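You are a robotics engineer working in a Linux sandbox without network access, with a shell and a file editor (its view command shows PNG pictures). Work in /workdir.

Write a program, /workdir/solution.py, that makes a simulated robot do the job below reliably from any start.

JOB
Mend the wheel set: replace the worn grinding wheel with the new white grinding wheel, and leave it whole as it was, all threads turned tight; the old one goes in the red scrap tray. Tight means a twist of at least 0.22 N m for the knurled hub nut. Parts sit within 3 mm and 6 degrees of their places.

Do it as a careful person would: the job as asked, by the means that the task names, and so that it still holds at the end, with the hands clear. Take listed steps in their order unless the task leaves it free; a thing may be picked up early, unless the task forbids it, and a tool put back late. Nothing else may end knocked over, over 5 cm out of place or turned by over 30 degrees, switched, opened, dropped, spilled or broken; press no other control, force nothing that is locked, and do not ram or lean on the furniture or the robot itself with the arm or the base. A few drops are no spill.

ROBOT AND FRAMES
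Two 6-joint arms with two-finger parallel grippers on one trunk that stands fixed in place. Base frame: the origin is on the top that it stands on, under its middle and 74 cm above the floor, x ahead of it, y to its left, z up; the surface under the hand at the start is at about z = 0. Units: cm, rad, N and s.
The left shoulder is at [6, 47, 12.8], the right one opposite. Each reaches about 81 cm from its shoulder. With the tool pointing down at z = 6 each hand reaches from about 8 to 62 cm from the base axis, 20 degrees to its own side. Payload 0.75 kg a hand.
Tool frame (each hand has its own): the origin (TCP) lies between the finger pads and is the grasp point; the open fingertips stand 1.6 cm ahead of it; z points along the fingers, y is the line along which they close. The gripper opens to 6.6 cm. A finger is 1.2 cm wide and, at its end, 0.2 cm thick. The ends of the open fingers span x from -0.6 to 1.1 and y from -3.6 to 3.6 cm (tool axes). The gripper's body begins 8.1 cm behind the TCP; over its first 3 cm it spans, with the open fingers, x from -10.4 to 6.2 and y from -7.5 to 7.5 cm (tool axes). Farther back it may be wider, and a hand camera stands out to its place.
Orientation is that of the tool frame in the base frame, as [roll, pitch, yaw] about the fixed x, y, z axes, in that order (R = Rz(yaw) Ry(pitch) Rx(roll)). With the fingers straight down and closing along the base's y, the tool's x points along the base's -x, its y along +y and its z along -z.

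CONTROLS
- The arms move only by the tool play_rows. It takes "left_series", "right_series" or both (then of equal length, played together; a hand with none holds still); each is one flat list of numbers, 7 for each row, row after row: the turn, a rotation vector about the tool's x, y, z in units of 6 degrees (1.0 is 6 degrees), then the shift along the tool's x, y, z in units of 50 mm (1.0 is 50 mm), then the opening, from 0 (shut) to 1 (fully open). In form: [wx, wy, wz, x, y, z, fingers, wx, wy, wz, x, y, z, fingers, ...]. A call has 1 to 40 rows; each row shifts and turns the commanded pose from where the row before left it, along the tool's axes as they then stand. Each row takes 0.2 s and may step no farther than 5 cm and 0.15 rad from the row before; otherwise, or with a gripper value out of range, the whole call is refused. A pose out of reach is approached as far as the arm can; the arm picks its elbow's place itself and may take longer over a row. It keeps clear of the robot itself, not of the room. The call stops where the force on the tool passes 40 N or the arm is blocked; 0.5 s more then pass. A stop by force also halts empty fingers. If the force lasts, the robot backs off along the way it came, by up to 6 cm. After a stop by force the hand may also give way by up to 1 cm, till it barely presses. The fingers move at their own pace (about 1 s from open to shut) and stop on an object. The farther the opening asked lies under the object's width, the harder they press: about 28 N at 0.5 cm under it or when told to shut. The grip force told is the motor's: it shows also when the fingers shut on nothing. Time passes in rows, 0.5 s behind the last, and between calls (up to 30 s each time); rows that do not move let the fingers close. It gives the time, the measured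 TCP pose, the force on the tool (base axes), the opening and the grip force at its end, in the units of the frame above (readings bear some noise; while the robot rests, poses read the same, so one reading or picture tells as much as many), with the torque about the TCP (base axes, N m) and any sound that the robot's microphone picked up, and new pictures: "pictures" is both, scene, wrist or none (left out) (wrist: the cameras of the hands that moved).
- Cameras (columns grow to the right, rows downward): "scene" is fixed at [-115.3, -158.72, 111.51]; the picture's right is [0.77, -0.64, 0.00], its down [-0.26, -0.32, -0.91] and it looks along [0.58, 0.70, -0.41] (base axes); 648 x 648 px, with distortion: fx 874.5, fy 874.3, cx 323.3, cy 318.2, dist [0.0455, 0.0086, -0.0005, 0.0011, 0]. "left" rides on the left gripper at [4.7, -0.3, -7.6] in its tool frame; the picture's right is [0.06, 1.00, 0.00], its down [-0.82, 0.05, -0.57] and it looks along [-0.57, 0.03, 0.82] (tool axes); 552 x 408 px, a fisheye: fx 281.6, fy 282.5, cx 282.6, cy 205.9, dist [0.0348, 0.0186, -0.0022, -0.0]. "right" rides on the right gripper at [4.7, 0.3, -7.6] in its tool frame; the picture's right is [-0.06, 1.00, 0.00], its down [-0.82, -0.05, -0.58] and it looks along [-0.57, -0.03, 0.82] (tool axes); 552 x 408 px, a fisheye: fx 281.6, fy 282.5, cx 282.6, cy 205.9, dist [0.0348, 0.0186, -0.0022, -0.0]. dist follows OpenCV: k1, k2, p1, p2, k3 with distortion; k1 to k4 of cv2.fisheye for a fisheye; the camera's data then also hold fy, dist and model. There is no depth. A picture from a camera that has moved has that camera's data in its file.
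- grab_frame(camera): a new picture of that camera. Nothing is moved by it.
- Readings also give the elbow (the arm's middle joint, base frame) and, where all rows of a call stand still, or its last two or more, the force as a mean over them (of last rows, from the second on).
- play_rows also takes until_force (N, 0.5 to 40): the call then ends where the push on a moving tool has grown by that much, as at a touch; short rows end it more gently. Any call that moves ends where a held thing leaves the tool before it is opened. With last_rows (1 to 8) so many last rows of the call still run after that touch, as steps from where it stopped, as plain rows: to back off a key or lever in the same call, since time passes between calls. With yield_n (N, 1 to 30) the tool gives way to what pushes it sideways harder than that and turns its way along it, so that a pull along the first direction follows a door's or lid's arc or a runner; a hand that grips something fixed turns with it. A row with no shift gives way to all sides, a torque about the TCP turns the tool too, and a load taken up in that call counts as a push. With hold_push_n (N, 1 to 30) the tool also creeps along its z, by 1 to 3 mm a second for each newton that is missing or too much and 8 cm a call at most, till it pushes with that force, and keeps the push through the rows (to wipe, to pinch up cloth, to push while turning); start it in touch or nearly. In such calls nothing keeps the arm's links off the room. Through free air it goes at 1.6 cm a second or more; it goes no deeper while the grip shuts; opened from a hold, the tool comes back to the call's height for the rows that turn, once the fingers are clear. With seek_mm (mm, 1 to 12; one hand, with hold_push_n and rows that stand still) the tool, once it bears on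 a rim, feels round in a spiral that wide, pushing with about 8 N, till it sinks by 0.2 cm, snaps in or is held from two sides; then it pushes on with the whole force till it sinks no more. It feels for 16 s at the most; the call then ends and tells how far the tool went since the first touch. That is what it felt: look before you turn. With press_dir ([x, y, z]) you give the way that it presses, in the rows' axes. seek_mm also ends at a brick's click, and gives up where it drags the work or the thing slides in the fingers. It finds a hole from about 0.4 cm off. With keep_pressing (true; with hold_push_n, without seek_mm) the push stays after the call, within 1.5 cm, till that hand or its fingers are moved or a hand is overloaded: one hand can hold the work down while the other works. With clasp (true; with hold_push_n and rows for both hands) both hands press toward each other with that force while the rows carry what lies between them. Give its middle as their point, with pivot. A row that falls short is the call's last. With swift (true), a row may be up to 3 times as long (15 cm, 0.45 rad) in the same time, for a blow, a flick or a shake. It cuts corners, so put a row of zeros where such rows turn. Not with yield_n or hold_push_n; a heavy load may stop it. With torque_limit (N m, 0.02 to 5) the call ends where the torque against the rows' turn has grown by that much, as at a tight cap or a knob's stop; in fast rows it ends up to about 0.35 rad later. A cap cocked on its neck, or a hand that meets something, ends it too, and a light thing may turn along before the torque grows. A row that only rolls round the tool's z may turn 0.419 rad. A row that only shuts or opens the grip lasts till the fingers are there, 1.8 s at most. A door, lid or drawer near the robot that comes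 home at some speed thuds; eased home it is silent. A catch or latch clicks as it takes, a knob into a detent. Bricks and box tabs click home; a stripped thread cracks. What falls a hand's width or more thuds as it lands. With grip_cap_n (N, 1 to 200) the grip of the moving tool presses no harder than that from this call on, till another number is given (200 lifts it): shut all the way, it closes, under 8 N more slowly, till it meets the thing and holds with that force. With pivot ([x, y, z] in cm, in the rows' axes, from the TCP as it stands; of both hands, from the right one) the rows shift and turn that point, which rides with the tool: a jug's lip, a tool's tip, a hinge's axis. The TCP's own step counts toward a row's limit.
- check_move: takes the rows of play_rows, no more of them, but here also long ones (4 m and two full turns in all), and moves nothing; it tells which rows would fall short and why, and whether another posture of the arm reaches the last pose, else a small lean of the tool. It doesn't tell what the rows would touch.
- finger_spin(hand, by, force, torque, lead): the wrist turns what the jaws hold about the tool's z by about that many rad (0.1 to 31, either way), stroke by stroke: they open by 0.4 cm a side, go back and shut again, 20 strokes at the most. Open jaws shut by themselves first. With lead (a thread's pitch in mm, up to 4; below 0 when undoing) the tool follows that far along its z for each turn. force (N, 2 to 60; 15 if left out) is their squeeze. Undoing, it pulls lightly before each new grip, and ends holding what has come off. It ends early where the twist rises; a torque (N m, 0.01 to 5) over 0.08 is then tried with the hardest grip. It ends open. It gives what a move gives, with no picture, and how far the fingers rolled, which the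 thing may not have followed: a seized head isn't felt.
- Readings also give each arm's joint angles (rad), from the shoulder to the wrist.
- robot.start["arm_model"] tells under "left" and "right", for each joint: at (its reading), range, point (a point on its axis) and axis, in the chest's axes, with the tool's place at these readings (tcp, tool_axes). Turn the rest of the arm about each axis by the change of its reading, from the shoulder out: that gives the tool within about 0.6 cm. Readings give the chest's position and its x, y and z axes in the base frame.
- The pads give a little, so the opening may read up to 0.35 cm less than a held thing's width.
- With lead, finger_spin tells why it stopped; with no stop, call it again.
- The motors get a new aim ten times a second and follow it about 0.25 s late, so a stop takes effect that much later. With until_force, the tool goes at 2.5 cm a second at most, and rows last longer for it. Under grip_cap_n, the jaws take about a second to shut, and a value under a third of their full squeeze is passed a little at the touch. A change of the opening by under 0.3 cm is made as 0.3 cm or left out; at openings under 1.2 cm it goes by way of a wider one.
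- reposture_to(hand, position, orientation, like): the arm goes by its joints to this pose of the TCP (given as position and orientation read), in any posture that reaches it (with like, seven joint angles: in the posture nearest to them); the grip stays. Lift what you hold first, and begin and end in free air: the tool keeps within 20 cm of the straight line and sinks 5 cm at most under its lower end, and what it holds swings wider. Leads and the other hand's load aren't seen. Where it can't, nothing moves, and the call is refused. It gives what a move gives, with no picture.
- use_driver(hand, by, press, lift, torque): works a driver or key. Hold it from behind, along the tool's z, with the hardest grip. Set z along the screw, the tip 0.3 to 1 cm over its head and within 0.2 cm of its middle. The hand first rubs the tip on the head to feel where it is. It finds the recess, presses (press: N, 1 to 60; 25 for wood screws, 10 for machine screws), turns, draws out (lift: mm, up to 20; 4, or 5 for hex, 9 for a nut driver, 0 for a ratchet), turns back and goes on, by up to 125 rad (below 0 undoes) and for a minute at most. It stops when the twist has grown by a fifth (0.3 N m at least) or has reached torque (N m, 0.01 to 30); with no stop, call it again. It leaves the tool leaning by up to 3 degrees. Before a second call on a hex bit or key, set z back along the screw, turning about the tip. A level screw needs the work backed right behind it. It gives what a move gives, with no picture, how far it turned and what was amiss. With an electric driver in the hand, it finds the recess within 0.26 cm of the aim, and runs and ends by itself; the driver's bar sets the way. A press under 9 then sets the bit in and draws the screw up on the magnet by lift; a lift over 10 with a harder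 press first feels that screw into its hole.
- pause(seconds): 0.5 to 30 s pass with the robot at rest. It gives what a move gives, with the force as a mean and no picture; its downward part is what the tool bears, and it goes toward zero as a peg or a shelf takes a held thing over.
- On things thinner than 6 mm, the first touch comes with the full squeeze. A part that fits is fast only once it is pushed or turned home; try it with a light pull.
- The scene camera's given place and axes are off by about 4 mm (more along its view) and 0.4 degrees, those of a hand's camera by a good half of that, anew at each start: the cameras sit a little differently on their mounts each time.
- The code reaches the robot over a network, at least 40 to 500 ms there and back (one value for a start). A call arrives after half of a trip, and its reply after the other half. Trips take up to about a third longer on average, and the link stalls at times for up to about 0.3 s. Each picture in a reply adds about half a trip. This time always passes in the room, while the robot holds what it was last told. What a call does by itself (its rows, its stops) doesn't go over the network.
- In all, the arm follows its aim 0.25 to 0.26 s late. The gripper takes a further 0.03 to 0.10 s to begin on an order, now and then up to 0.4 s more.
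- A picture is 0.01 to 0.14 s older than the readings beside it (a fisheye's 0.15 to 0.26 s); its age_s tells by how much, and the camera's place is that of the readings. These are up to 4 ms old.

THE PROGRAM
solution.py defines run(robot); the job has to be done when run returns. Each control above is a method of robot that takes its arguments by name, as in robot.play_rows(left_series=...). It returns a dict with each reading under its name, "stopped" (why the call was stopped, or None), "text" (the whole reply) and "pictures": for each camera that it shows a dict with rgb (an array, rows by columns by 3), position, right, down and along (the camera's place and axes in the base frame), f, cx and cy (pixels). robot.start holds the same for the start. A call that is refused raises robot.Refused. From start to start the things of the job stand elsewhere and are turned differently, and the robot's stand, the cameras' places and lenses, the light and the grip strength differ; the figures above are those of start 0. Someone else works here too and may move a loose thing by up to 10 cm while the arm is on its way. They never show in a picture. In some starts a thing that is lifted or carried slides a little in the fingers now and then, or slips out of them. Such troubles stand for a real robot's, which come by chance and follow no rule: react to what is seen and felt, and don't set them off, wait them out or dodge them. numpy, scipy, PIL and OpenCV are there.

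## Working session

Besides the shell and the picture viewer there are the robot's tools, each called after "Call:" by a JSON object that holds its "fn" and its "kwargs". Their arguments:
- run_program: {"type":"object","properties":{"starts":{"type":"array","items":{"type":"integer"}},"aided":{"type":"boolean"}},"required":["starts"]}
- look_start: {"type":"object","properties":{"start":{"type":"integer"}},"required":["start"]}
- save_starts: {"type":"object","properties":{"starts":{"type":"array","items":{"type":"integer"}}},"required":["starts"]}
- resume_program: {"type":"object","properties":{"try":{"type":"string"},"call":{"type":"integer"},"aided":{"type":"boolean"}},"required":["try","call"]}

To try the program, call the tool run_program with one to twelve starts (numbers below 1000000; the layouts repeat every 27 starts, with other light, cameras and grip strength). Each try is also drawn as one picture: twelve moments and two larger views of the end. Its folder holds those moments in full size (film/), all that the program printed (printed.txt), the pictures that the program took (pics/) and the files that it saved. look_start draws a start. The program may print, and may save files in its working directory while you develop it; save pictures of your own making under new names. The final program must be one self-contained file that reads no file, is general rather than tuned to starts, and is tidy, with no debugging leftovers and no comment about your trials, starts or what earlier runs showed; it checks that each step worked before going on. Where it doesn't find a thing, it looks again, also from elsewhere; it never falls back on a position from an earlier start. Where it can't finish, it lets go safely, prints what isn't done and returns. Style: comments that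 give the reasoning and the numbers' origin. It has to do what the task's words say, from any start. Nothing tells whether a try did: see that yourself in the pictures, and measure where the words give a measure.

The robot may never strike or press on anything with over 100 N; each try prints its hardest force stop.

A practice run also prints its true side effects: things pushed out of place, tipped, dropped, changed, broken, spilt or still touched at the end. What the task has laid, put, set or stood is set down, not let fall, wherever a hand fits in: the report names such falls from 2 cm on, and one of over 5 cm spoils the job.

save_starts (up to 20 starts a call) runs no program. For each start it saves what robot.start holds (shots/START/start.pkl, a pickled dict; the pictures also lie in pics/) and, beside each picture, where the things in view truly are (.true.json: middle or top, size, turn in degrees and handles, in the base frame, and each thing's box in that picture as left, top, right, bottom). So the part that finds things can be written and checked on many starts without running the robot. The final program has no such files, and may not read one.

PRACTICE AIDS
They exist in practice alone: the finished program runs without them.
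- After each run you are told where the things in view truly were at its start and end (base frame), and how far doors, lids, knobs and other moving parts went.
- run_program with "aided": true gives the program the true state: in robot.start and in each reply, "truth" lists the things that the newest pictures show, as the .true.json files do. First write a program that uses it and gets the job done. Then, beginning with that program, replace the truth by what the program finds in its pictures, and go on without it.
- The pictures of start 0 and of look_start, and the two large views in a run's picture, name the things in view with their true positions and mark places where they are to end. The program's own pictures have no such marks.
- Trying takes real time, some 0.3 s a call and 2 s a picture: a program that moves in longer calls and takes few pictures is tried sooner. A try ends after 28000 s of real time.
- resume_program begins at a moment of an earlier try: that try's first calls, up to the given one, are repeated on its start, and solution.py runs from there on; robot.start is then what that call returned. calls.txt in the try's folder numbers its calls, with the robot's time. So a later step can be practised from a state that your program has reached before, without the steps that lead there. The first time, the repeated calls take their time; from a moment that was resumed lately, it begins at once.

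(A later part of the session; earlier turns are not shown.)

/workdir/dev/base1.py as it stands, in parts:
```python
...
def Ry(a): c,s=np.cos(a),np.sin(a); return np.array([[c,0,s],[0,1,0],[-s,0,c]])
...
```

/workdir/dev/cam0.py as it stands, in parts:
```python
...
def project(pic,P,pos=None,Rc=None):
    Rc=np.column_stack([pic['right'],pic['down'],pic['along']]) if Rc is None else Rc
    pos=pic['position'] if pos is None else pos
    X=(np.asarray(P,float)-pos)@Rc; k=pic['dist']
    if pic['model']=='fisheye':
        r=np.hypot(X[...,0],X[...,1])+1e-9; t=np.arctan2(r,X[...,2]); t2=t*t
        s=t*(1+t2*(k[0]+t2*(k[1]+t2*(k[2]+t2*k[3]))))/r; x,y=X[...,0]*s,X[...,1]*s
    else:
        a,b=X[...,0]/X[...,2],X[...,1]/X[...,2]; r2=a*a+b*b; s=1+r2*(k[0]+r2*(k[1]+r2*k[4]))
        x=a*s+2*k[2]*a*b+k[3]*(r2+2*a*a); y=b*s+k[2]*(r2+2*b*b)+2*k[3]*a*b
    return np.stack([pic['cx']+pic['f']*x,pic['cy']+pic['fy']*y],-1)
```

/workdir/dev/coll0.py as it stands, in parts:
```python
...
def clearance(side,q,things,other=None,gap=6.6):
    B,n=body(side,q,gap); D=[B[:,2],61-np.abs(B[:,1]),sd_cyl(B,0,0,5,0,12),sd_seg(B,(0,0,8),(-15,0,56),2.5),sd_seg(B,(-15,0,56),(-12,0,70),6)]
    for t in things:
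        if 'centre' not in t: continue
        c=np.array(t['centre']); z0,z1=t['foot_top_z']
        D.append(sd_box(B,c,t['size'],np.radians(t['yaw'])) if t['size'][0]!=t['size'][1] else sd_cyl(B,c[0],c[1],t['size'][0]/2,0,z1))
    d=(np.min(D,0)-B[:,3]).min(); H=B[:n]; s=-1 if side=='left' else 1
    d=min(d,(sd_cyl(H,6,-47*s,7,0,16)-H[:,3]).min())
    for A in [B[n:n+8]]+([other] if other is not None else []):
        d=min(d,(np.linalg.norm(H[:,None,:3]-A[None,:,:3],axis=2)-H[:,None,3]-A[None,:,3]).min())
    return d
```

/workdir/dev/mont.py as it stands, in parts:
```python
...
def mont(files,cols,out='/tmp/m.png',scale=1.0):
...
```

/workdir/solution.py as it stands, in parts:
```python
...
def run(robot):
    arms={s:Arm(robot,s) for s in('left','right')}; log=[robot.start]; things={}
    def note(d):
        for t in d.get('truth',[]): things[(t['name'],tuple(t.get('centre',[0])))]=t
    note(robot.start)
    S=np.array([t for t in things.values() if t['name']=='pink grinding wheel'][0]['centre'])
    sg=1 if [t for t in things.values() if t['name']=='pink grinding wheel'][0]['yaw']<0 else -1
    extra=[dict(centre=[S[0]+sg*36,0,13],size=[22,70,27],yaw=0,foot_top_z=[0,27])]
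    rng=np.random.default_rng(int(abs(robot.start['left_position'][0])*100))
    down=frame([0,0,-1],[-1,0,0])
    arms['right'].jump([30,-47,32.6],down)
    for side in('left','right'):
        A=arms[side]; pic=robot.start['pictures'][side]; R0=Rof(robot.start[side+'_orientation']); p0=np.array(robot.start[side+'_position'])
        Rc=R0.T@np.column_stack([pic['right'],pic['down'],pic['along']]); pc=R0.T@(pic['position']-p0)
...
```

View /tmp/m.png

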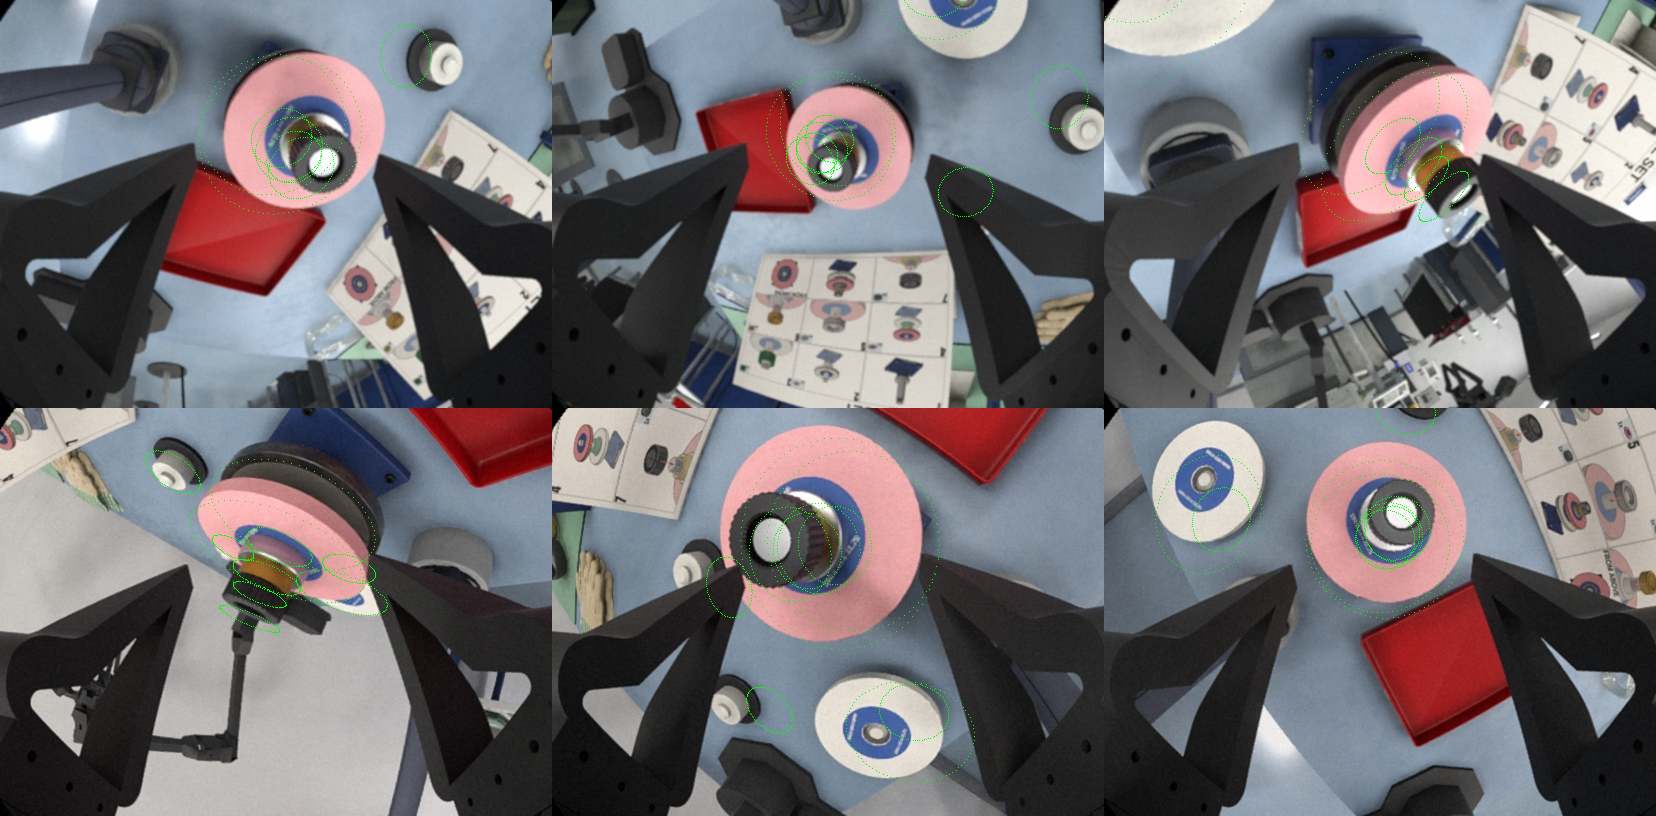

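```bash
cd /workdir; cat > dev/vis1.py <<'EOF'
import numpy as np, cv2
from scipy.spatial.transform import Rotation as Rot
def Rz(a): c,s=np.cos(a),np.sin(a); return np.array([[c,-s,0],[s,c,0],[0,0,1]])
def rotv(v): return cv2.Rodrigues(np.asarray(v,float))[0]
COL=dict(table=(140,165,195),pink=(230,155,165),label=(45,85,160),white=(230,228,218),black=(45,45,47),brass=(160,110,35),steel=(150,150,150),green=(25,95,50),worn=(75,72,65),blue=(25,45,100),red=(150,20,25),grey=(130,130,128))
class View:
    def __init__(s,pic):
        s.pic=pic; s.rgb=pic['rgb'].astype(np.float32); s.pos=np.array(pic['position'],float)
        u,_,vt=np.linalg.svd(np.column_stack([pic['right'],pic['down'],pic['along']])); s.R=u@vt
        s.free=np.ones(s.rgb.shape[:2],bool)
    def lens(s,X):
        pic=s.pic; k=pic['dist']
        if pic['model']=='fisheye':
            r=np.hypot(X[...,0],X[...,1])+1e-9; t=np.arctan2(r,X[...,2]); t2=t*t
            q=t*(1+t2*(k[0]+t2*(k[1]+t2*(k[2]+t2*k[3]))))/r; x,y=X[...,0]*q,X[...,1]*q
        else:
            z=np.maximum(X[...,2],1e-3); a,b=X[...,0]/z,X[...,1]/z; r2=a*a+b*b; q=1+r2*(k[0]+r2*(k[1]+r2*k[4]))
            x=a*q+2*k[2]*a*b+k[3]*(r2+2*a*a); y=b*q+k[2]*(r2+2*b*b)+2*k[3]*a*b
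        return np.stack([pic['cx']+pic['f']*x,pic['cy']+pic['fy']*y],-1)
    def project(s,P): return s.lens((P-s.pos)@s.R)
    def inside(s,uv,m=4):
        h,w=s.free.shape; ok=(uv[:,0]>m)&(uv[:,0]<w-1-m)&(uv[:,1]>m)&(uv[:,1]<h-1-m)
        ok[ok]=s.free[uv[ok,1].round().astype(int),uv[ok,0].round().astype(int)]
        return ok
    def sample(s,uv,im=None):
        uv=uv.astype(np.float32); return cv2.remap(s.rgb if im is None else im,uv[...,0],uv[...,1],cv2.INTER_LINEAR,borderMode=cv2.BORDER_REPLICATE)
class Thing:
    # pieces: ('c', r, z0, z1, colour) or ('b', (x0,x1,y0,y1), z0, z1, colour)
    def __init__(s,name,pieces,pos,yaw=0.,edges=True):
        s.name=name; s.pieces=pieces; s.pos=np.array(pos,float); s.R=Rz(yaw); s.edges=edges
def cast(things,o,D):
    best=np.where(D[:,2]<-1e-6,-o[2]/np.minimum(D[:,2],-1e-6),1e4); col=np.tile(np.array(COL['table'],float),(len(D),1)); sid=np.zeros(len(D),int); n=0
    for T in things:
        a=(o-T.pos)@T.R; d=D@T.R; d=np.where(np.abs(d)<1e-9,1e-9,d)
        for kind,r,z0,z1,c in T.pieces:
            n+=2; u,v=(z0-a[2])/d[:,2],(z1-a[2])/d[:,2]; zi,zo=np.minimum(u,v),np.maximum(u,v)
            if kind=='c':
                A=d[:,0]**2+d[:,1]**2; B=a[0]*d[:,0]+a[1]*d[:,1]; q=B*B-A*(a[0]**2+a[1]**2-r*r); w=np.sqrt(np.maximum(q,0)); si,so=(-B-w)/A,np.where(q>0,(-B+w)/A,-1e5)
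            else:
                u,v=(np.array(r[::2])-a[:2])/d[:,:2],(np.array(r[1::2])-a[:2])/d[:,:2]; si,so=np.minimum(u,v).max(1),np.maximum(u,v).min(1)
            t=np.maximum(zi,si); hit=(t<np.minimum(zo,so))&(t>0)&(t<best); side=si>zi
            best[hit]=t[hit]; sid[hit]=n+side[hit]; col[hit]=np.array(COL[c])*np.where(side[hit],0.72,1)[:,None]
    return best,col,sid
def outline(T,eye,step):
    a=(eye-T.pos)@T.R; P=[]; Tn=[]; K=[]
    def line(p,q,k):
        p,q=np.array(p,float),np.array(q,float); n=int(np.linalg.norm(q-p)/step)
        if n: P.append(p+(q-p)*((np.arange(n)+.5)/n)[:,None]); Tn.append(np.tile((q-p)/np.linalg.norm(q-p),(n,1))); K.append(np.full(n,k))
    for k,(kind,r,z0,z1,c) in enumerate(T.pieces):
        if kind=='c':
            t=np.linspace(0,2*np.pi,max(12,int(2*np.pi*r/step)),endpoint=False)
            for j,z in enumerate((z1,z0) if z1-z0>0.1 else (z1,)):
                P.append(np.column_stack([r*np.cos(t),r*np.sin(t),z+0*t])); Tn.append(np.column_stack([-np.sin(t),np.cos(t),0*t])); K.append(np.full(len(t),3*k+j))
            if np.hypot(a[0],a[1])>r:
                for sg in(-1,1):
                    t=np.arctan2(a[1],a[0])+sg*np.arccos(r/np.hypot(a[0],a[1])); line((r*np.cos(t),r*np.sin(t),z0),(r*np.cos(t),r*np.sin(t),z1),3*k+2)
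        else:
            c=[(r[0],r[2]),(r[1],r[2]),(r[1],r[3]),(r[0],r[3])]
            for i in range(4):
                for j,z in enumerate((z1,z0)): line(c[i]+(z,),c[i-1]+(z,),3*k+j)
    return np.vstack(P),np.vstack(Tn),np.concatenate(K)
def edges(V,things,px=4.):
    L=[]
    for i,T in enumerate(things):
        if not T.edges: continue
        p,t,k=outline(T,V.pos,px*np.linalg.norm(T.pos-V.pos)/V.pic['f']); L.append(np.column_stack([p,p@T.R.T+T.pos,t@T.R.T,k*0+i,k]))
    L=np.vstack(L); L=L[V.inside(V.project(L[:,3:6]))]
    D=L[:,3:6]-V.pos; dist=np.linalg.norm(D,axis=1); D/=dist[:,None]
    N=np.cross(D,L[:,6:9]); ln=np.linalg.norm(N,axis=1); N/=ln[:,None]+1e-9; e=1/V.pic['f']
    t0=cast(things,V.pos,D)[0]; (_,ca,sa),(_,cb,sb),(_,_,sa2),(_,_,sb2)=[cast(things,V.pos,D+N*e*m) for m in(.7,-.7,2.5,-2.5)]
    ok=(t0>dist-0.15)&(sa!=sb)&(sa==sa2)&(sb==sb2)&(ln>0.15)
    uv=V.project(L[:,3:6]); tg=V.project(L[:,3:6]+0.01*L[:,6:9])-uv; n=np.column_stack([tg[:,1],-tg[:,0]]); n/=np.linalg.norm(n,axis=1)[:,None]+1e-12
    n*=np.sign(((V.project(L[:,3:6]+0.01*N)-uv)*n).sum(1))[:,None]
    d=ca-cb; crease=(sa//2==sb//2)
    return dict(p=L[ok,:3],P=L[ok,3:6],thing=L[ok,9].astype(int),kind=L[ok,10].astype(int),uv=uv[ok],n=n[ok],d=(d/(np.linalg.norm(d,axis=1)[:,None]+1e-6))[ok],ca=ca[ok],cb=cb[ok],crease=crease[ok])
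def chroma(c): c=c+12; return c/np.linalg.norm(c,axis=-1,keepdims=True)
def profile(V,E,reach,w=1.5):
    s=np.arange(-reach-3,reach+3.01,0.5); tg=E['n'][:,::-1]*[1,-1]
    C=sum(V.sample(E['uv'][:,None]+s[None,:,None]*E['n'][:,None]+k*tg[:,None]) for k in(-1.2,0,1.2))/3
    A=(C[:,9:-3]+C[:,8:-4]+C[:,7:-5])/3; B=(C[:,3:-9]+C[:,4:-8]+C[:,5:-7])/3; A2=C[:,11:-1]; B2=C[:,1:-11]
    mag=np.linalg.norm(A-B,axis=2)
    la=np.exp(-np.square(np.linalg.norm(chroma(A2)-chroma(E['ca'])[:,None],axis=2)/0.2)); lb=np.exp(-np.square(np.linalg.norm(chroma(B2)-chroma(E['cb'])[:,None],axis=2)/0.2))
    cos=((A-B)*E['d'][:,None]).sum(2)/(mag+1e-6); rel=mag/(np.linalg.norm(A+B,axis=2)/2+40)
    score=np.tanh(rel/0.12)*(0.25+0.75*np.maximum(cos,0))*(0.3*(la+lb)+0.4*la*lb)
    peak=np.zeros_like(mag,bool); peak[:,1:-1]=(mag[:,1:-1]>=mag[:,:-2])&(mag[:,1:-1]>mag[:,2:])
    return s[6:-6],mag,score*peak,score
def match(V,E,reach):
    s,mag,sc,_=profile(V,E,reach); j=np.clip((sc*np.exp(-0.5*(s/reach)**2)).argmax(1),1,len(s)-2); i=np.arange(len(j))
    a,b,c=mag[i,j-1],mag[i,j],mag[i,j+1]; off=s[j]+0.25*np.clip((a-c)/np.minimum(a-2*b+c,-1e-6),-1,1)
    return off,sc[i,j]
def coarse(V,things,deg=8.):
    E=edges(V,things,7.); k=np.flatnonzero(~E['crease']); E={a:b[k] for a,b in E.items()}
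    X=(E['P']-V.pos)@V.R; im=cv2.GaussianBlur(V.rgb,(0,0),2.0); R=np.zeros(3)
    for span,st,w in((deg,1.0,5),(1.0,0.4,3)):
        g=np.radians(np.arange(-span,span+.01,st)); gz=g[::2] if st==1 else g
        C=np.stack(np.meshgrid(g,g,gz),-1).reshape(-1,3)+R
        uv=V.lens(np.einsum('cij,nj->cni',Rot.from_rotvec(C).as_matrix(),X).astype(np.float32))
        A=V.sample(uv+w*E['n'],im); B=V.sample(uv-w*E['n'],im)
        la=np.exp(-np.square(chroma(A)-chroma(E['ca'])).sum(2)/0.04); lb=np.exp(-np.square(chroma(B)-chroma(E['cb'])).sum(2)/0.04)
        sc=(np.tanh(np.maximum(((A-B)*E['d']).sum(2),0)/(np.linalg.norm(A+B,axis=2)/2+40)/0.2)*la*lb).sum(1); R=C[sc.argmax()]
    V.R=V.R@rotv(R).T
def refine(V,things,reaches=(10,7,5,3,3,2),sp=2.,sr=0.1):
    p0,R0=V.pos.copy(),V.R.copy()
    for reach in reaches:
        E=edges(V,things); off,sc=match(V,E,reach); tgt=E['uv']+off[:,None]*E['n']
        for it in range(4):
            uv=V.project(E['P']); r=((tgt-uv)*E['n']).sum(1)
            G=np.stack([((V.project(E['P']+0.01*e)-uv)*E['n']).sum(1)/0.01 for e in np.eye(3)],1)
            J=-np.hstack([G,np.cross(E['P']-V.pos,G)]); w=sc*(sc>0.12)/(1+(r/(0.25*reach))**2)**2
            W=np.array([1/sp]*3+[1/sr]*3)**2; x=np.r_[V.pos-p0,Rot.from_matrix(V.R@R0.T).as_rotvec()]
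            H=J.T@(J*w[:,None])/4; dx=np.linalg.solve(H+np.diag(W),J.T@(w*r)/4-W*x); V.pos=V.pos+dx[:3]; V.R=rotv(dx[3:])@V.R
    E.update(r=r,w=w,sc=sc,H=H,tgt=tgt); return E
def draw(V,E,k=1):
    im=cv2.resize(V.pic['rgb'][:,:,::-1],None,fx=k,fy=k,interpolation=cv2.INTER_CUBIC)
    for (u,v),w in zip(V.project(E['P']),E.get('w',np.ones(len(E['P'])))): cv2.circle(im,(int((u+.5)*k),int((v+.5)*k)),int(k>1),(0,255,0) if w>0.08 else (0,0,255),-1)
    return im
def finger_mask(V,p,R,gap,m=10):
    h=gap/2; M=np.zeros(V.free.shape,np.uint8)
    for s in(-1,1):
        P=np.array([(x,s*(h+y),z) for x,y,z in[(-.6,0,1.7),(.7,0,1.7),(.7,.3,1.7),(3.4,.4,-4.8),(3.4,2.9,-4.8),(-3,.4,-5.5),(-3,2.9,-5.5),(-2.4,.5,-8),(-2.4,3,-8),(2,3,-7)]])
        pts=np.vstack([a+(b-a)*t for a in P for b in P for t in(0,.25,.5)])
        cv2.fillConvexPoly(M,cv2.convexHull(V.project(pts@R.T+p).astype(np.int32)),1)
    V.free=cv2.dilate(M,np.ones((2*m+1,2*m+1),np.uint8))==0
def wheel(c): return [('c',7.5,0,1.3,c),('c',3.65,1.3,1.31,'label')]
SHAPES={'pink grinding wheel':wheel('pink'),'white grinding wheel':wheel('white'),'worn grinding wheel':wheel('worn'),'steel flange':[('c',2.9,0,1.6,'steel')],'brass thrust collar':[('c',2.25,0,1.5,'brass')],
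 'knurled hub nut':[('c',2.5,0,2.0,'black')],'green wheel spacer':[('c',2.9,0,2.5,'green')],'wheel rest':[('c',4.5,0,0.6,'black'),('c',2.9,0.6,3.4,'white'),('c',1.1,3.4,4.5,'white')],
 'red scrap tray':[('b',(-10,10,-11,11),0,3,'red')]}
def from_truth(things):
    out=[Thing(t['name'],SHAPES[t['name']],t['centre'][:2]+[t['foot_top_z'][0]],np.radians(t['yaw'])) for t in things if t['name'] in SHAPES]
    S=[t for t in out if t.name=='pink grinding wheel'][0]
    h=Thing('hub',[('b',(-6,6,-6,6),0,1.2,'blue'),('c',2.4,1.2,6,'blue'),('c',2.9,6,6.9,'steel')],[S.pos[0],S.pos[1],0]); out.append(h)
    out.append(Thing('mastfoot',[('c',5.2,0,8,'grey')],[0,0,0],edges=False)); m=Thing('mast',[('c',3.2,0,55,'blue')],[0,0,7],edges=False); m.R=rotv([0,-0.303,0]); out.append(m)
    return out
EOF
cat > dev/fitlog.py <<'EOF'
import sys; sys.path.insert(0,'dev')
from vis1 import *; from mont import mont; import pickle,time
np.set_printoptions(precision=2, suppress=True, linewidth=160)
for run in sys.argv[1:]:
    log,truth=pickle.load(open(run+'/log.pkl','rb')); things=from_truth(truth); out=[]; res=[]; t0=time.time()
    for i,d in enumerate(log[1:]):
        side,pic=list(d['pictures'].items())[0]; V=View(pic); p=np.array(d[side+'_position']); R=Rot.from_euler('xyz',d[side+'_orientation']).as_matrix()
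        finger_mask(V,p,R,6.6); p0,R0=V.pos.copy(),V.R.copy()
        coarse(V,things); E=refine(V,things); good=E['w']>0.08
        res.append(dict(side=side,q=np.delete(d[side+'_joint angles'],2),qc=d['q_cmd'],p=p,R=R,c0=p0,R0=R0,c=V.pos,Rc=V.R,E=E,F=d[side+'_wrist_force']))
        out.append(draw(V,E))
    print(run,time.time()-t0,'inlier frac',np.array([np.mean(r['E']['w']>0.08) for r in res]),'rms',np.array([np.sqrt((r['E']['w']*r['E']['r']**2).sum()/r['E']['w'].sum()) for r in res]).mean())
    pickle.dump(res,open(run+'/fit.pkl','wb')); mont([out[i] for i in(0,4,8,29,35,41)],3)
EOF
python3 dev/fitlog.py runs/006_start4 runs/006_start9
```

```text
runs/006_start4 12.45117473602295 inlier frac [0.54 0.5  0.53 0.67 0.55 0.59 0.59 0.57 0.61 0.66 0.71 0.58 0.62 0.67 0.63 0.63 0.57 0.53 0.58 0.64 0.61 0.55 0.61 0.56 0.53 0.63 0.6  0.56 0.48 0.57 0.47
 0.59 0.62 0.53 0.48 0.59 0.56 0.61 0.52 0.54 0.54 0.6  0.51 0.58 0.58 0.51 0.56 0.54 0.53 0.51 0.53 0.65] rms 0.23738210039674856
runs/006_start9 12.8517005443573 inlier frac [0.6  0.65 0.6  0.54 0.59 0.63 0.56 0.5  0.48 0.58 0.53 0.57 0.51 0.5  0.41 0.45 0.56 0.62 0.63 0.46 0.57 0.48 0.61 0.53 0.45 0.66 0.52 0.64 0.54 0.52 0.63
 0.58 0.66 0.59 0.64 0.56 0.54 0.52 0.64 0.59 0.59 0.62 0.54 0.63 0.53 0.59 0.61 0.57 0.63 0.54 0.64 0.63] rms 0.24307860613733293
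```

View /tmp/m.png

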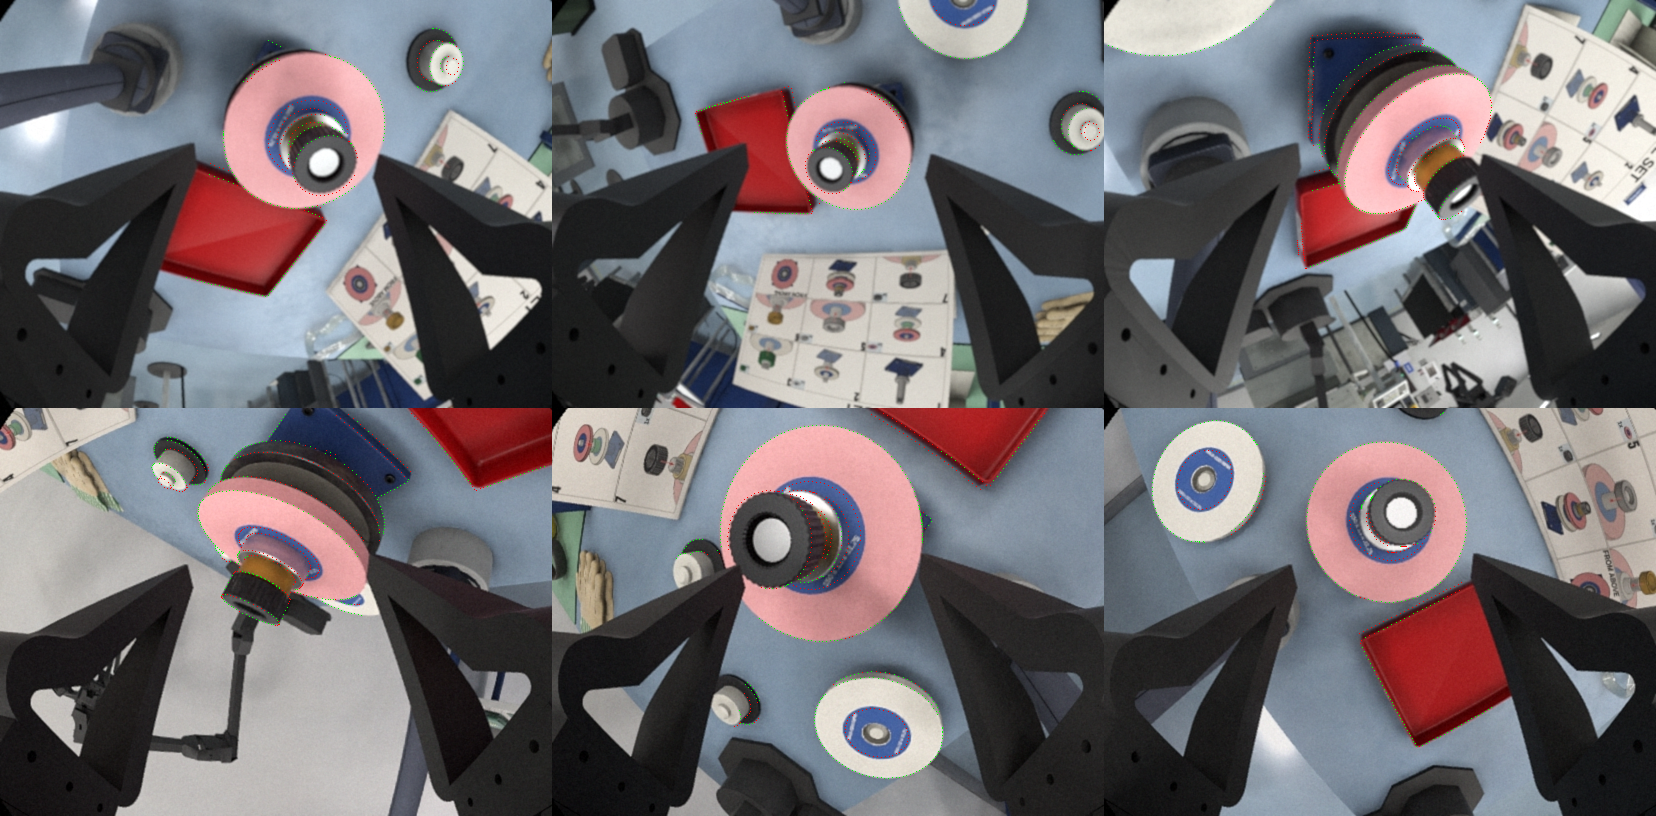

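```bash
cd /workdir; cat > dev/anal.py <<'EOF'
import sys; sys.path.insert(0,'dev')
from base1 import *; from vis1 import rotv; from scipy.optimize import least_squares
def chain(side,q):
    s=-1 if side=='left' else 1; Sh=np.array([6,-47*s,12.8])
    R1=Rz(s*q[0]); A=R1@Ry(q[1]); E=Sh+A@[5.95,0,30]; B=A@Ry(q[2]); W=E+B@[0,0,30]; C=B@Rz(s*q[3]); D=C@Ry(q[4]); R=D@Rz(s*q[5])
    ax=np.array([[0,0,s],R1[:,1],A[:,1],s*B[:,2],C[:,1],s*D[:,2]]); pt=np.array([Sh,Sh,E,W,W,W]); p=W+R[:,2]*19.98
    com=[(Sh+E)/2,(E+W)/2,W+R@[-1.5,0,11]]; m=[0.8,0.85,0.8]; first=[0,0,1,2,2,2]
    tau=np.array([sum(np.cross(com[k]-pt[j],[0,0,-9.81*m[k]])@ax[j] for k in range(first[j],3))/100 for j in range(6)])
    return p,R,ax,pt,tau
if __name__=='__main__':
  for run in sys.argv[1:]:
    res=pickle.load(open(run+'/fit.pkl','rb'))
    for side in('left','right'):
        rs=[r for r in res if r['side']==side]
        ev=np.array([Rot.from_matrix(r['Rc']@r['R0'].T).as_rotvec() for r in rs]); 
        ep=np.array([r['c']+rotv(e)@(r['p']-r['c0'])-r['p'] for r,e in zip(rs,ev)])
        print(run,side,'rot rms',np.degrees(np.sqrt((ev**2).mean(0))),'tcp err mean',ep.mean(0),'sd',ep.std(0),'fk-vs-read',np.abs([chain(side,r['q'])[0]-r['p'] for r in rs]).max(0))
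        def design(r,terms):
            p,R,ax,pt,tau=chain(side,r['q']); Jq=np.vstack([np.cross(ax,r['p']-pt).T,ax.T]); B=[]
            if 'off' in terms: B.append(Jq)
            if 'grav' in terms: B.append((Jq*tau)[:,1:])
            if 'sgn' in terms: B.append((Jq*np.tanh(tau/0.05))[:,1:])
            if 'gain' in terms: B.append(Jq*r['q'])
            if 'lag' in terms: B.append(Jq*np.tanh((r['q']-r['qc'])/0.002))
            if 'tool' in terms: B.append(np.block([[R,0*R],[0*R,R]]))
            if 'base' in terms: B.append(np.block([[np.eye(3),np.cross(np.eye(3),r['p']-pt[0]).T],[0*R,np.eye(3)]]))
            return np.hstack(B)
        Wt=np.array([1,1,1,25,25,25])
        for terms in(['off'],['tool'],['off','tool'],['off','tool','grav'],['off','tool','sgn'],['off','tool','grav','sgn'],['off','tool','grav','base'],['off','tool','grav','gain'],['off','tool','grav','lag'],['off','tool','grav','sgn','base']):
            A=np.vstack([design(r,terms)*Wt[:,None] for r in rs]); y=(np.hstack([ep,ev])*Wt).ravel()
            x=np.linalg.solve(A.T@A+1e-3*np.eye(A.shape[1]),A.T@y); e=(y-A@x).reshape(-1,6)/Wt
            print('  ',terms,'res cm',e[:,:3].std(0),'deg',np.degrees(e[:,3:].std(0)))
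            if terms==['off','tool','grav','sgn']: print('      off',np.degrees(x[:6]),'tool',x[6:9],np.degrees(x[9:12]),'grav',np.degrees(x[12:17]),'sgn',np.degrees(x[17:]))
EOF
python3 dev/anal.py runs/006_start4 runs/006_start9
```

```text
runs/006_start4 left rot rms [1.75 0.88 0.97] tcp err mean [-0.09 -0.25 -0.18] sd [0.27 0.3  0.19] fk-vs-read [0.06 0.06 0.06]
   ['off'] res cm [0.23 0.25 0.13] deg [0.21 0.17 0.17]
   ['tool'] res cm [0.2  0.23 0.2 ] deg [0.9  0.59 0.5 ]
   ['off', 'tool'] res cm [0.08 0.09 0.05] deg [0.18 0.2  0.11]
   ['off', 'tool', 'grav'] res cm [0.09 0.09 0.05] deg [0.18 0.16 0.12]
   ['off', 'tool', 'sgn'] res cm [0.08 0.09 0.05] deg [0.19 0.17 0.12]
   ['off', 'tool', 'grav', 'sgn'] res cm [0.09 0.09 0.05] deg [0.17 0.16 0.12]
      off [ -0.09  -0.22   0.23   1.39  -1.51 -16.66] tool [-0.    0.   -0.01] [-0.21  2.39 -0.22] grav [  0.23   0.03  -0.    -0.17 -24.17] sgn [ -5.48  12.11   0.22   0.07 -16.67]
   ['off', 'tool', 'grav', 'base'] res cm [0.05 0.04 0.03] deg [0.09 0.14 0.11]
   ['off', 'tool', 'grav', 'gain'] res cm [0.07 0.06 0.06] deg [0.16 0.16 0.18]
   ['off', 'tool', 'grav', 'lag'] res cm [0.08 0.08 0.05] deg [0.17 0.15 0.13]
   ['off', 'tool', 'grav', 'sgn', 'base'] res cm [0.05 0.04 0.03] deg [0.09 0.14 0.11]
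runs/006_start4 right rot rms [2.01 1.23 2.72] tcp err mean [-0.17  0.26 -0.35] sd [0.4  0.23 0.4 ] fk-vs-read [0.05 0.05 0.09]
   ['off'] res cm [0.26 0.21 0.22] deg [0.2  0.29 0.15]
   ['tool'] res cm [0.27 0.18 0.32] deg [1.26 0.72 0.74]
   ['off', 'tool'] res cm [0.06 0.05 0.08] deg [0.19 0.25 0.15]
   ['off', 'tool', 'grav'] res cm [0.07 0.06 0.07] deg [0.19 0.23 0.16]
   ['off', 'tool', 'sgn'] res cm [0.07 0.06 0.08] deg [0.18 0.23 0.16]
   ['off', 'tool', 'grav', 'sgn'] res cm [0.07 0.06 0.07] deg [0.2  0.22 0.14]
      off [  1.05   0.22  -0.27  -2.51  -0.67 -10.45] tool [-0.  0.  0.] [ 0.3  13.51  0.22] grav [ -0.27   0.02   0.01  -1.07 -17.87] sgn [-14.29   8.62  -0.09  -0.05  15.06]
   ['off', 'tool', 'grav', 'base'] res cm [0.06 0.05 0.06] deg [0.14 0.24 0.13]
   ['off', 'tool', 'grav', 'gain'] res cm [0.06 0.05 0.07] deg [0.18 0.23 0.16]
   ['off', 'tool', 'grav', 'lag'] res cm [0.07 0.06 0.07] deg [0.18 0.23 0.16]
   ['off', 'tool', 'grav', 'sgn', 'base'] res cm [0.06 0.05 0.06] deg [0.14 0.22 0.12]
runs/006_start9 left rot rms [3.05 2.86 2.68] tcp err mean [-0.78 -0.42  0.14] sd [0.44 0.32 0.58] fk-vs-read [0.05 0.06 0.07]
   ['off'] res cm [0.23 0.18 0.12] deg [0.35 0.29 0.34]
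   ['tool'] res cm [0.35 0.28 0.43] deg [1.44 1.18 1.17]
   ['off', 'tool'] res cm [0.18 0.17 0.12] deg [0.35 0.3  0.31]
   ['off', 'tool', 'grav'] res cm [0.18 0.19 0.1 ] deg [0.36 0.26 0.31]
   ['off', 'tool', 'sgn'] res cm [0.19 0.18 0.12] deg [0.36 0.28 0.3 ]
   ['off', 'tool', 'grav', 'sgn'] res cm [0.18 0.19 0.1 ] deg [0.36 0.27 0.31]
      off [  0.29  -0.44  -0.24   2.68  -2.52 -80.64] tool [ 0.    0.01 -0.01] [-1.11  7.11 -0.44] grav [-0.24  0.03  0.09 -0.65 -4.42] sgn [  2.51  -9.36   0.56  -0.01 -83.62]
   ['off', 'tool', 'grav', 'base'] res cm [0.09 0.07 0.07] deg [0.16 0.24 0.21]
   ['off', 'tool', 'grav', 'gain'] res cm [0.12 0.15 0.09] deg [0.34 0.29 0.38]
   ['off', 'tool', 'grav', 'lag'] res cm [0.17 0.18 0.11] deg [0.35 0.27 0.33]
   ['off', 'tool', 'grav', 'sgn', 'base'] res cm [0.09 0.07 0.07] deg [0.16 0.24 0.2 ]
runs/006_start9 right rot rms [3.22 2.26 4.24] tcp err mean [-0.29  0.04  0.12] sd [0.52 0.32 0.52] fk-vs-read [0.07 0.06 0.07]
   ['off'] res cm [0.21 0.15 0.17] deg [0.26 0.21 0.2 ]
   ['tool'] res cm [0.41 0.29 0.52] deg [1.5  0.7  1.26]
   ['off', 'tool'] res cm [0.07 0.09 0.14] deg [0.24 0.18 0.2 ]
   ['off', 'tool', 'grav'] res cm [0.07 0.13 0.11] deg [0.26 0.18 0.21]
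   ['off', 'tool', 'sgn'] res cm [0.06 0.1  0.15] deg [0.25 0.18 0.21]
   ['off', 'tool', 'grav', 'sgn'] res cm [0.07 0.13 0.11] deg [0.27 0.17 0.22]
      off [ -0.23  -0.36  -0.57   2.32  -1.39 -20.49] tool [ 0.    0.01 -0.01] [ 0.15 -3.34 -0.36] grav [-0.57  0.1   0.14  0.2  10.64] sgn [ 10.13 -12.68  -0.14  -0.26  14.6 ]
   ['off', 'tool', 'grav', 'base'] res cm [0.03 0.04 0.03] deg [0.11 0.1  0.09]
   ['off', 'tool', 'grav', 'gain'] res cm [0.07 0.07 0.11] deg [0.29 0.16 0.22]
   ['off', 'tool', 'grav', 'lag'] res cm [0.07 0.13 0.1 ] deg [0.24 0.18 0.22]
   ['off', 'tool', 'grav', 'sgn', 'base'] res cm [0.03 0.04 0.03] deg [0.11 0.09 0.09]
```

```bash
cd /workdir; cat > dev/anal2.py <<'EOF'
import sys; sys.path.insert(0,'dev')
from anal import *
G=dict(off=(6,np.radians(2)),bpos=(3,0.5),brot=(2,np.radians(1)),cpos=(3,0.3),crot=(3,np.radians(1)),grav=(4,np.radians(1)),sgn=(4,np.radians(.5)),link=(3,0.2),gain=(6,np.radians(0.5)),harm=(12,np.radians(0.3)))
def model(r,P):
    side=r['side']; s=-1 if side=='left' else 1; q=r['q']; p0,R0,ax,pt,tau=r['ch']
    qq=q+P['off']+P['gain']*q+P['harm'][:6]*np.sin(q)+P['harm'][6:]*np.cos(q); qq[1:5]+=P['grav']*tau[1:5]+P['sgn']*np.tanh(tau[1:5]/0.05)
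    A=Rz(s*qq[0])@Ry(qq[1]); B=A@Ry(qq[2]); R=B@Rz(s*qq[3])@Ry(qq[4])@Rz(s*qq[5]); Rb=rotv(np.r_[P['brot'],0])
    p=pt[0]+P['bpos']+Rb@(A@[5.95+P['link'][2],0,30+P['link'][0]]+B@[0,0,30+P['link'][1]]+R[:,2]*19.98); R=Rb@R
    # reading minus fk (rounding) kept out: camera mount from reading
    return p+R@(r['pc']+P['cpos']), R@rotv(P['crot'])@r['Rm']
def fit(rs,use):
    def unp(x):
        P={};k=0
        for n,(m,sg) in G.items():
            if n in use: P[n]=x[k:k+m]*sg; k+=m
            else: P[n]=np.zeros(m)
        return P
    def err(P,r):
        c,Rc=model(r,P); return np.r_[c-r['c'],Rot.from_matrix(Rc@r['Rc'].T).as_rotvec()]
    f=lambda x:(lambda P:np.concatenate([r['L']@err(P,r) for r in rs]+[x]))(unp(x))
    o=least_squares(f,np.zeros(sum(G[n][0] for n in use)),loss='soft_l1',f_scale=2); P=unp(o.x)
    return P,np.array([err(P,r) for r in rs]),o.cost
if __name__=='__main__':
  for run in sys.argv[1:]:
    res=pickle.load(open(run+'/fit.pkl','rb'))
    for side in('left','right'):
        rs=[r for r in res if r['side']==side]
        pc=np.mean([r['R'].T@(r['c0']-r['p']) for r in rs],0); Rm=Rot.from_matrix([r['R'].T@r['R0'] for r in rs]).mean().as_matrix()
        for r in rs:
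            r['ch']=chain(side,r['q']); r['pc']=pc; r['Rm']=Rm
            C=np.linalg.inv(r['E']['H']/0.3**2)+np.diag([.02]*3+[.0006]*3)**2; r['L']=np.linalg.cholesky(np.linalg.inv(C)).T
        print(run,side,pc)
        b=['off','bpos','brot','cpos','crot']
        for use in(b,b+['grav'],b+['sgn'],b+['grav','sgn'],b+['grav','sgn','link'],b+['grav','sgn','gain'],b+['grav','sgn','harm']):
            P,e,c=fit(rs,use); print('  ',use[5:],'cost %.0f'%c,e[:,:3].std(0),np.degrees(e[:,3:].std(0)))
            if use==b+['grav','sgn']: print('       ',*[f"{n} {P[n] if 'pos' in n else np.degrees(P[n])}" for n in use])
EOF
python3 dev/anal2.py runs/006_start4 runs/006_start9
cat > dev/dims.py <<'EOF'
import sys; sys.path.insert(0,'dev')
from vis1 import *; import pickle, collections
acc=collections.defaultdict(list)
for run in sys.argv[1:]:
    log,truth=pickle.load(open(run+'/log.pkl','rb')); things=from_truth(truth); res=pickle.load(open(run+'/fit.pkl','rb'))
    for d,r in zip(log[1:],res):
        V=View(list(d['pictures'].values())[0]); finger_mask(V,r['p'],r['R'],6.6); V.pos,V.R=r['c'],r['Rc']
        E=edges(V,things); off,sc=match(V,E,5)
        for i in np.flatnonzero(sc>0.12):
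            T=things[E['thing'][i]]; k=E['kind'][i]; p=E['p'][i]; pc=T.pieces[k//3]
            if pc[0]=='c': u=np.r_[p[:2]/np.hypot(*p[:2]),0]
            else: u=np.array([np.sign(p[0]),0,0]) if abs(abs(p[0])-pc[1][1])<1e-6 else np.array([0,np.sign(p[1]),0])
            g=[(V.project(E['P'][i]+0.01*T.R@e)-E['uv'][i])@E['n'][i]/0.01 for e in(u,np.array([0,0,1.]))]
            acc[(T.name,k//3,k%3,pc[1] if pc[0]=='c' else pc[1][1],pc[3] if k%3==0 else pc[2])].append(g+[off[i]])
for k,v in sorted(acc.items()):
    v=np.array(v); w=np.ones(len(v))
    if len(v)<30: continue
    for it in range(20):
        x=np.linalg.solve((v[:,:2].T*w)@v[:,:2]+np.eye(2),(v[:,:2].T*w)@v[:,2]); e=v[:,2]-v[:,:2]@x; w=1/(1+(e/0.7)**2)**2
    print(k,len(v),'r %.2f z %.2f'%(k[3]+x[0],k[4]+x[1]),'in %.2f'%w.mean())
EOF
python3 dev/dims.py runs/006_start4 runs/006_start9
```

```text
runs/006_start4 left [ 4.69 -0.27 -7.57]
   [] cost 152 [0.08 0.05 0.05] [0.09 0.14 0.13]
   ['grav'] cost 145 [0.08 0.05 0.04] [0.09 0.14 0.13]
   ['sgn'] cost 151 [0.08 0.05 0.05] [0.09 0.14 0.13]
   ['grav', 'sgn'] cost 141 [0.08 0.05 0.04] [0.09 0.15 0.13]
        off [-0.55  0.04  0.91  1.48 -1.28 -0.09] bpos [-0.32  0.06 -0.15] brot [-0.32 -0.24] cpos [-0.41 -0.12  0.24] crot [0.14 0.03 0.14] grav [-0.01 -0.18  0.07 -0.1 ] sgn [ 0.    0.06 -0.04  0.05]
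   ['grav', 'sgn', 'link'] cost 136 [0.08 0.05 0.04] [0.09 0.14 0.13]
   ['grav', 'sgn', 'gain'] cost 137 [0.08 0.05 0.04] [0.09 0.15 0.12]
   ['grav', 'sgn', 'harm'] cost 131 [0.08 0.05 0.04] [0.09 0.15 0.12]
runs/006_start4 right [ 4.7   0.29 -7.52]
   [] cost 247 [0.1  0.05 0.08] [0.13 0.25 0.16]
   ['grav'] cost 241 [0.1  0.05 0.08] [0.13 0.24 0.16]
   ['sgn'] cost 246 [0.1  0.05 0.08] [0.13 0.25 0.16]
   ['grav', 'sgn'] cost 238 [0.1  0.05 0.07] [0.13 0.24 0.17]
        off [ 0.97 -0.03 -0.43 -2.36 -0.66  3.66] bpos [0.02 0.15 0.12] brot [-0.44 -0.18] cpos [-0.36 -0.18  0.07] crot [-0.06 -0.04  0.89] grav [ 0.    0.1  -0.2   0.07] sgn [-0.   -0.03  0.04 -0.05]
   ['grav', 'sgn', 'link'] cost 235 [0.1  0.05 0.07] [0.13 0.24 0.17]
   ['grav', 'sgn', 'gain'] cost 219 [0.1  0.05 0.07] [0.13 0.24 0.14]
   ['grav', 'sgn', 'harm'] cost 219 [0.1  0.05 0.07] [0.13 0.24 0.14]
runs/006_start9 left [ 4.7  -0.29 -7.55]
   [] cost 294 [0.14 0.09 0.09] [0.18 0.26 0.2 ]
   ['grav'] cost 284 [0.13 0.08 0.09] [0.19 0.26 0.2 ]
   ['sgn'] cost 290 [0.14 0.08 0.09] [0.18 0.25 0.2 ]
   ['grav', 'sgn'] cost 276 [0.13 0.08 0.09] [0.18 0.25 0.2 ]
        off [-0.69  0.57 -0.4   2.61 -2.15  1.81] bpos [-0.84  0.22 -0.22] brot [-0.93 -0.01] cpos [-0.02 -0.09  0.12] crot [ 0.21 -0.08 -0.33] grav [-0.01  0.02  0.51  0.21] sgn [ 0.04 -0.03 -0.09  0.04]
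   ['grav', 'sgn', 'link'] cost 260 [0.13 0.08 0.1 ] [0.18 0.26 0.21]
   ['grav', 'sgn', 'gain'] cost 261 [0.13 0.08 0.09] [0.18 0.26 0.2 ]
   ['grav', 'sgn', 'harm'] cost 257 [0.13 0.08 0.09] [0.18 0.26 0.19]
runs/006_start9 right [ 4.69  0.28 -7.55]
   [] cost 155 [0.05 0.05 0.04] [0.1  0.1  0.11]
   ['grav'] cost 151 [0.05 0.05 0.04] [0.1 0.1 0.1]
   ['sgn'] cost 148 [0.05 0.05 0.04] [0.1 0.1 0.1]
   ['grav', 'sgn'] cost 147 [0.05 0.05 0.04] [0.1 0.1 0.1]
        off [-0.93  0.59  0.11  2.76 -1.22 -5.4 ] bpos [-0.53 -0.27  0.24] brot [-0.04 -0.47] cpos [ 0.2   0.1  -0.05] crot [-0.02 -0.35 -0.99] grav [-0.01 -0.07 -0.03  0.15] sgn [ 0.04  0.01 -0.06 -0.06]
   ['grav', 'sgn', 'link'] cost 141 [0.05 0.05 0.04] [0.1 0.1 0.1]
   ['grav', 'sgn', 'gain'] cost 131 [0.05 0.05 0.05] [0.09 0.09 0.1 ]
   ['grav', 'sgn', 'harm'] cost 126 [0.05 0.05 0.05] [0.08 0.09 0.1 ]
('brass thrust collar', np.int64(0), np.int64(1), 2.25, 0) 1166 r 2.23 z 0.08 in 0.47
('brass thrust collar', np.int64(0), np.int64(2), 2.25, 0) 131 r 2.21 z 0.00 in 0.63
('hub', np.int64(0), np.int64(0), 6, 1.2) 946 r 6.00 z 1.07 in 0.56
('hub', np.int64(0), np.int64(1), 6, 0) 1044 r 5.99 z 0.07 in 0.51
('hub', np.int64(1), np.int64(1), 2.4, 1.2) 43 r 2.38 z 1.20 in 0.65
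('knurled hub nut', np.int64(0), np.int64(0), 2.5, 2.0) 4417 r 2.42 z 1.94 in 0.43
('knurled hub nut', np.int64(0), np.int64(1), 2.5, 0) 1662 r 2.45 z 0.11 in 0.52
('knurled hub nut', np.int64(0), np.int64(2), 2.5, 0) 775 r 2.48 z 0.00 in 0.65
('pink grinding wheel', np.int64(0), np.int64(0), 7.5, 1.3) 10330 r 7.51 z 1.30 in 0.82
('pink grinding wheel', np.int64(0), np.int64(1), 7.5, 0) 2051 r 7.51 z 0.06 in 0.77
('pink grinding wheel', np.int64(0), np.int64(2), 7.5, 0) 285 r 7.50 z -0.00 in 0.74
('pink grinding wheel', np.int64(1), np.int64(0), 3.65, 1.31) 3582 r 3.97 z 1.35 in 0.82
('red scrap tray', np.int64(0), np.int64(0), 10, 3) 5266 r 9.97 z 3.00 in 0.69
('red scrap tray', np.int64(0), np.int64(1), 10, 0) 1698 r 9.79 z 0.18 in 0.57
('steel flange', np.int64(0), np.int64(0), 2.9, 1.6) 2484 r 2.89 z 1.50 in 0.46
('steel flange', np.int64(0), np.int64(1), 2.9, 0) 1301 r 2.87 z 0.10 in 0.27
('steel flange', np.int64(0), np.int64(2), 2.9, 0) 605 r 2.87 z -0.00 in 0.33
('wheel rest', np.int64(0), np.int64(0), 4.5, 0.6) 2038 r 4.49 z 0.63 in 0.70
('wheel rest', np.int64(0), np.int64(1), 4.5, 0) 597 r 4.47 z 0.06 in 0.73
('wheel rest', np.int64(0), np.int64(2), 4.5, 0) 55 r 4.48 z 0.00 in 0.78
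('wheel rest', np.int64(1), np.int64(0), 2.9, 3.4) 2240 r 2.81 z 3.34 in 0.69
('wheel rest', np.int64(1), np.int64(1), 2.9, 0.6) 1253 r 2.78 z 0.86 in 0.70
('wheel rest', np.int64(1), np.int64(2), 2.9, 0.6) 537 r 2.81 z 0.60 in 0.69
('wheel rest', np.int64(2), np.int64(0), 1.1, 4.5) 748 r 1.20 z 4.16 in 0.30
('wheel rest', np.int64(2), np.int64(1), 1.1, 3.4) 526 r 1.23 z 3.47 in 0.68
('wheel rest', np.int64(2), np.int64(2), 1.1, 3.4) 92 r 1.20 z 3.40 in 0.25
('white grinding wheel', np.int64(0), np.int64(0), 7.5, 1.3) 3380 r 7.50 z 1.29 in 0.88
('white grinding wheel', np.int64(0), np.int64(1), 7.5, 0) 1027 r 7.47 z 0.02 in 0.66
('white grinding wheel', np.int64(0), np.int64(2), 7.5, 0) 165 r 7.49 z 0.00 in 0.85
('white grinding wheel', np.int64(1), np.int64(0), 3.65, 1.31) 1849 r 3.95 z 1.33 in 0.83
('worn grinding wheel', np.int64(0), np.int64(0), 7.5, 1.3) 1640 r 7.48 z 1.18 in 0.31
('worn grinding wheel', np.int64(0), np.int64(1), 7.5, 0) 1317 r 7.50 z 0.03 in 0.64
('worn grinding wheel', np.int64(0), np.int64(2), 7.5, 0) 149 r 7.50 z 0.00 in 0.74
```

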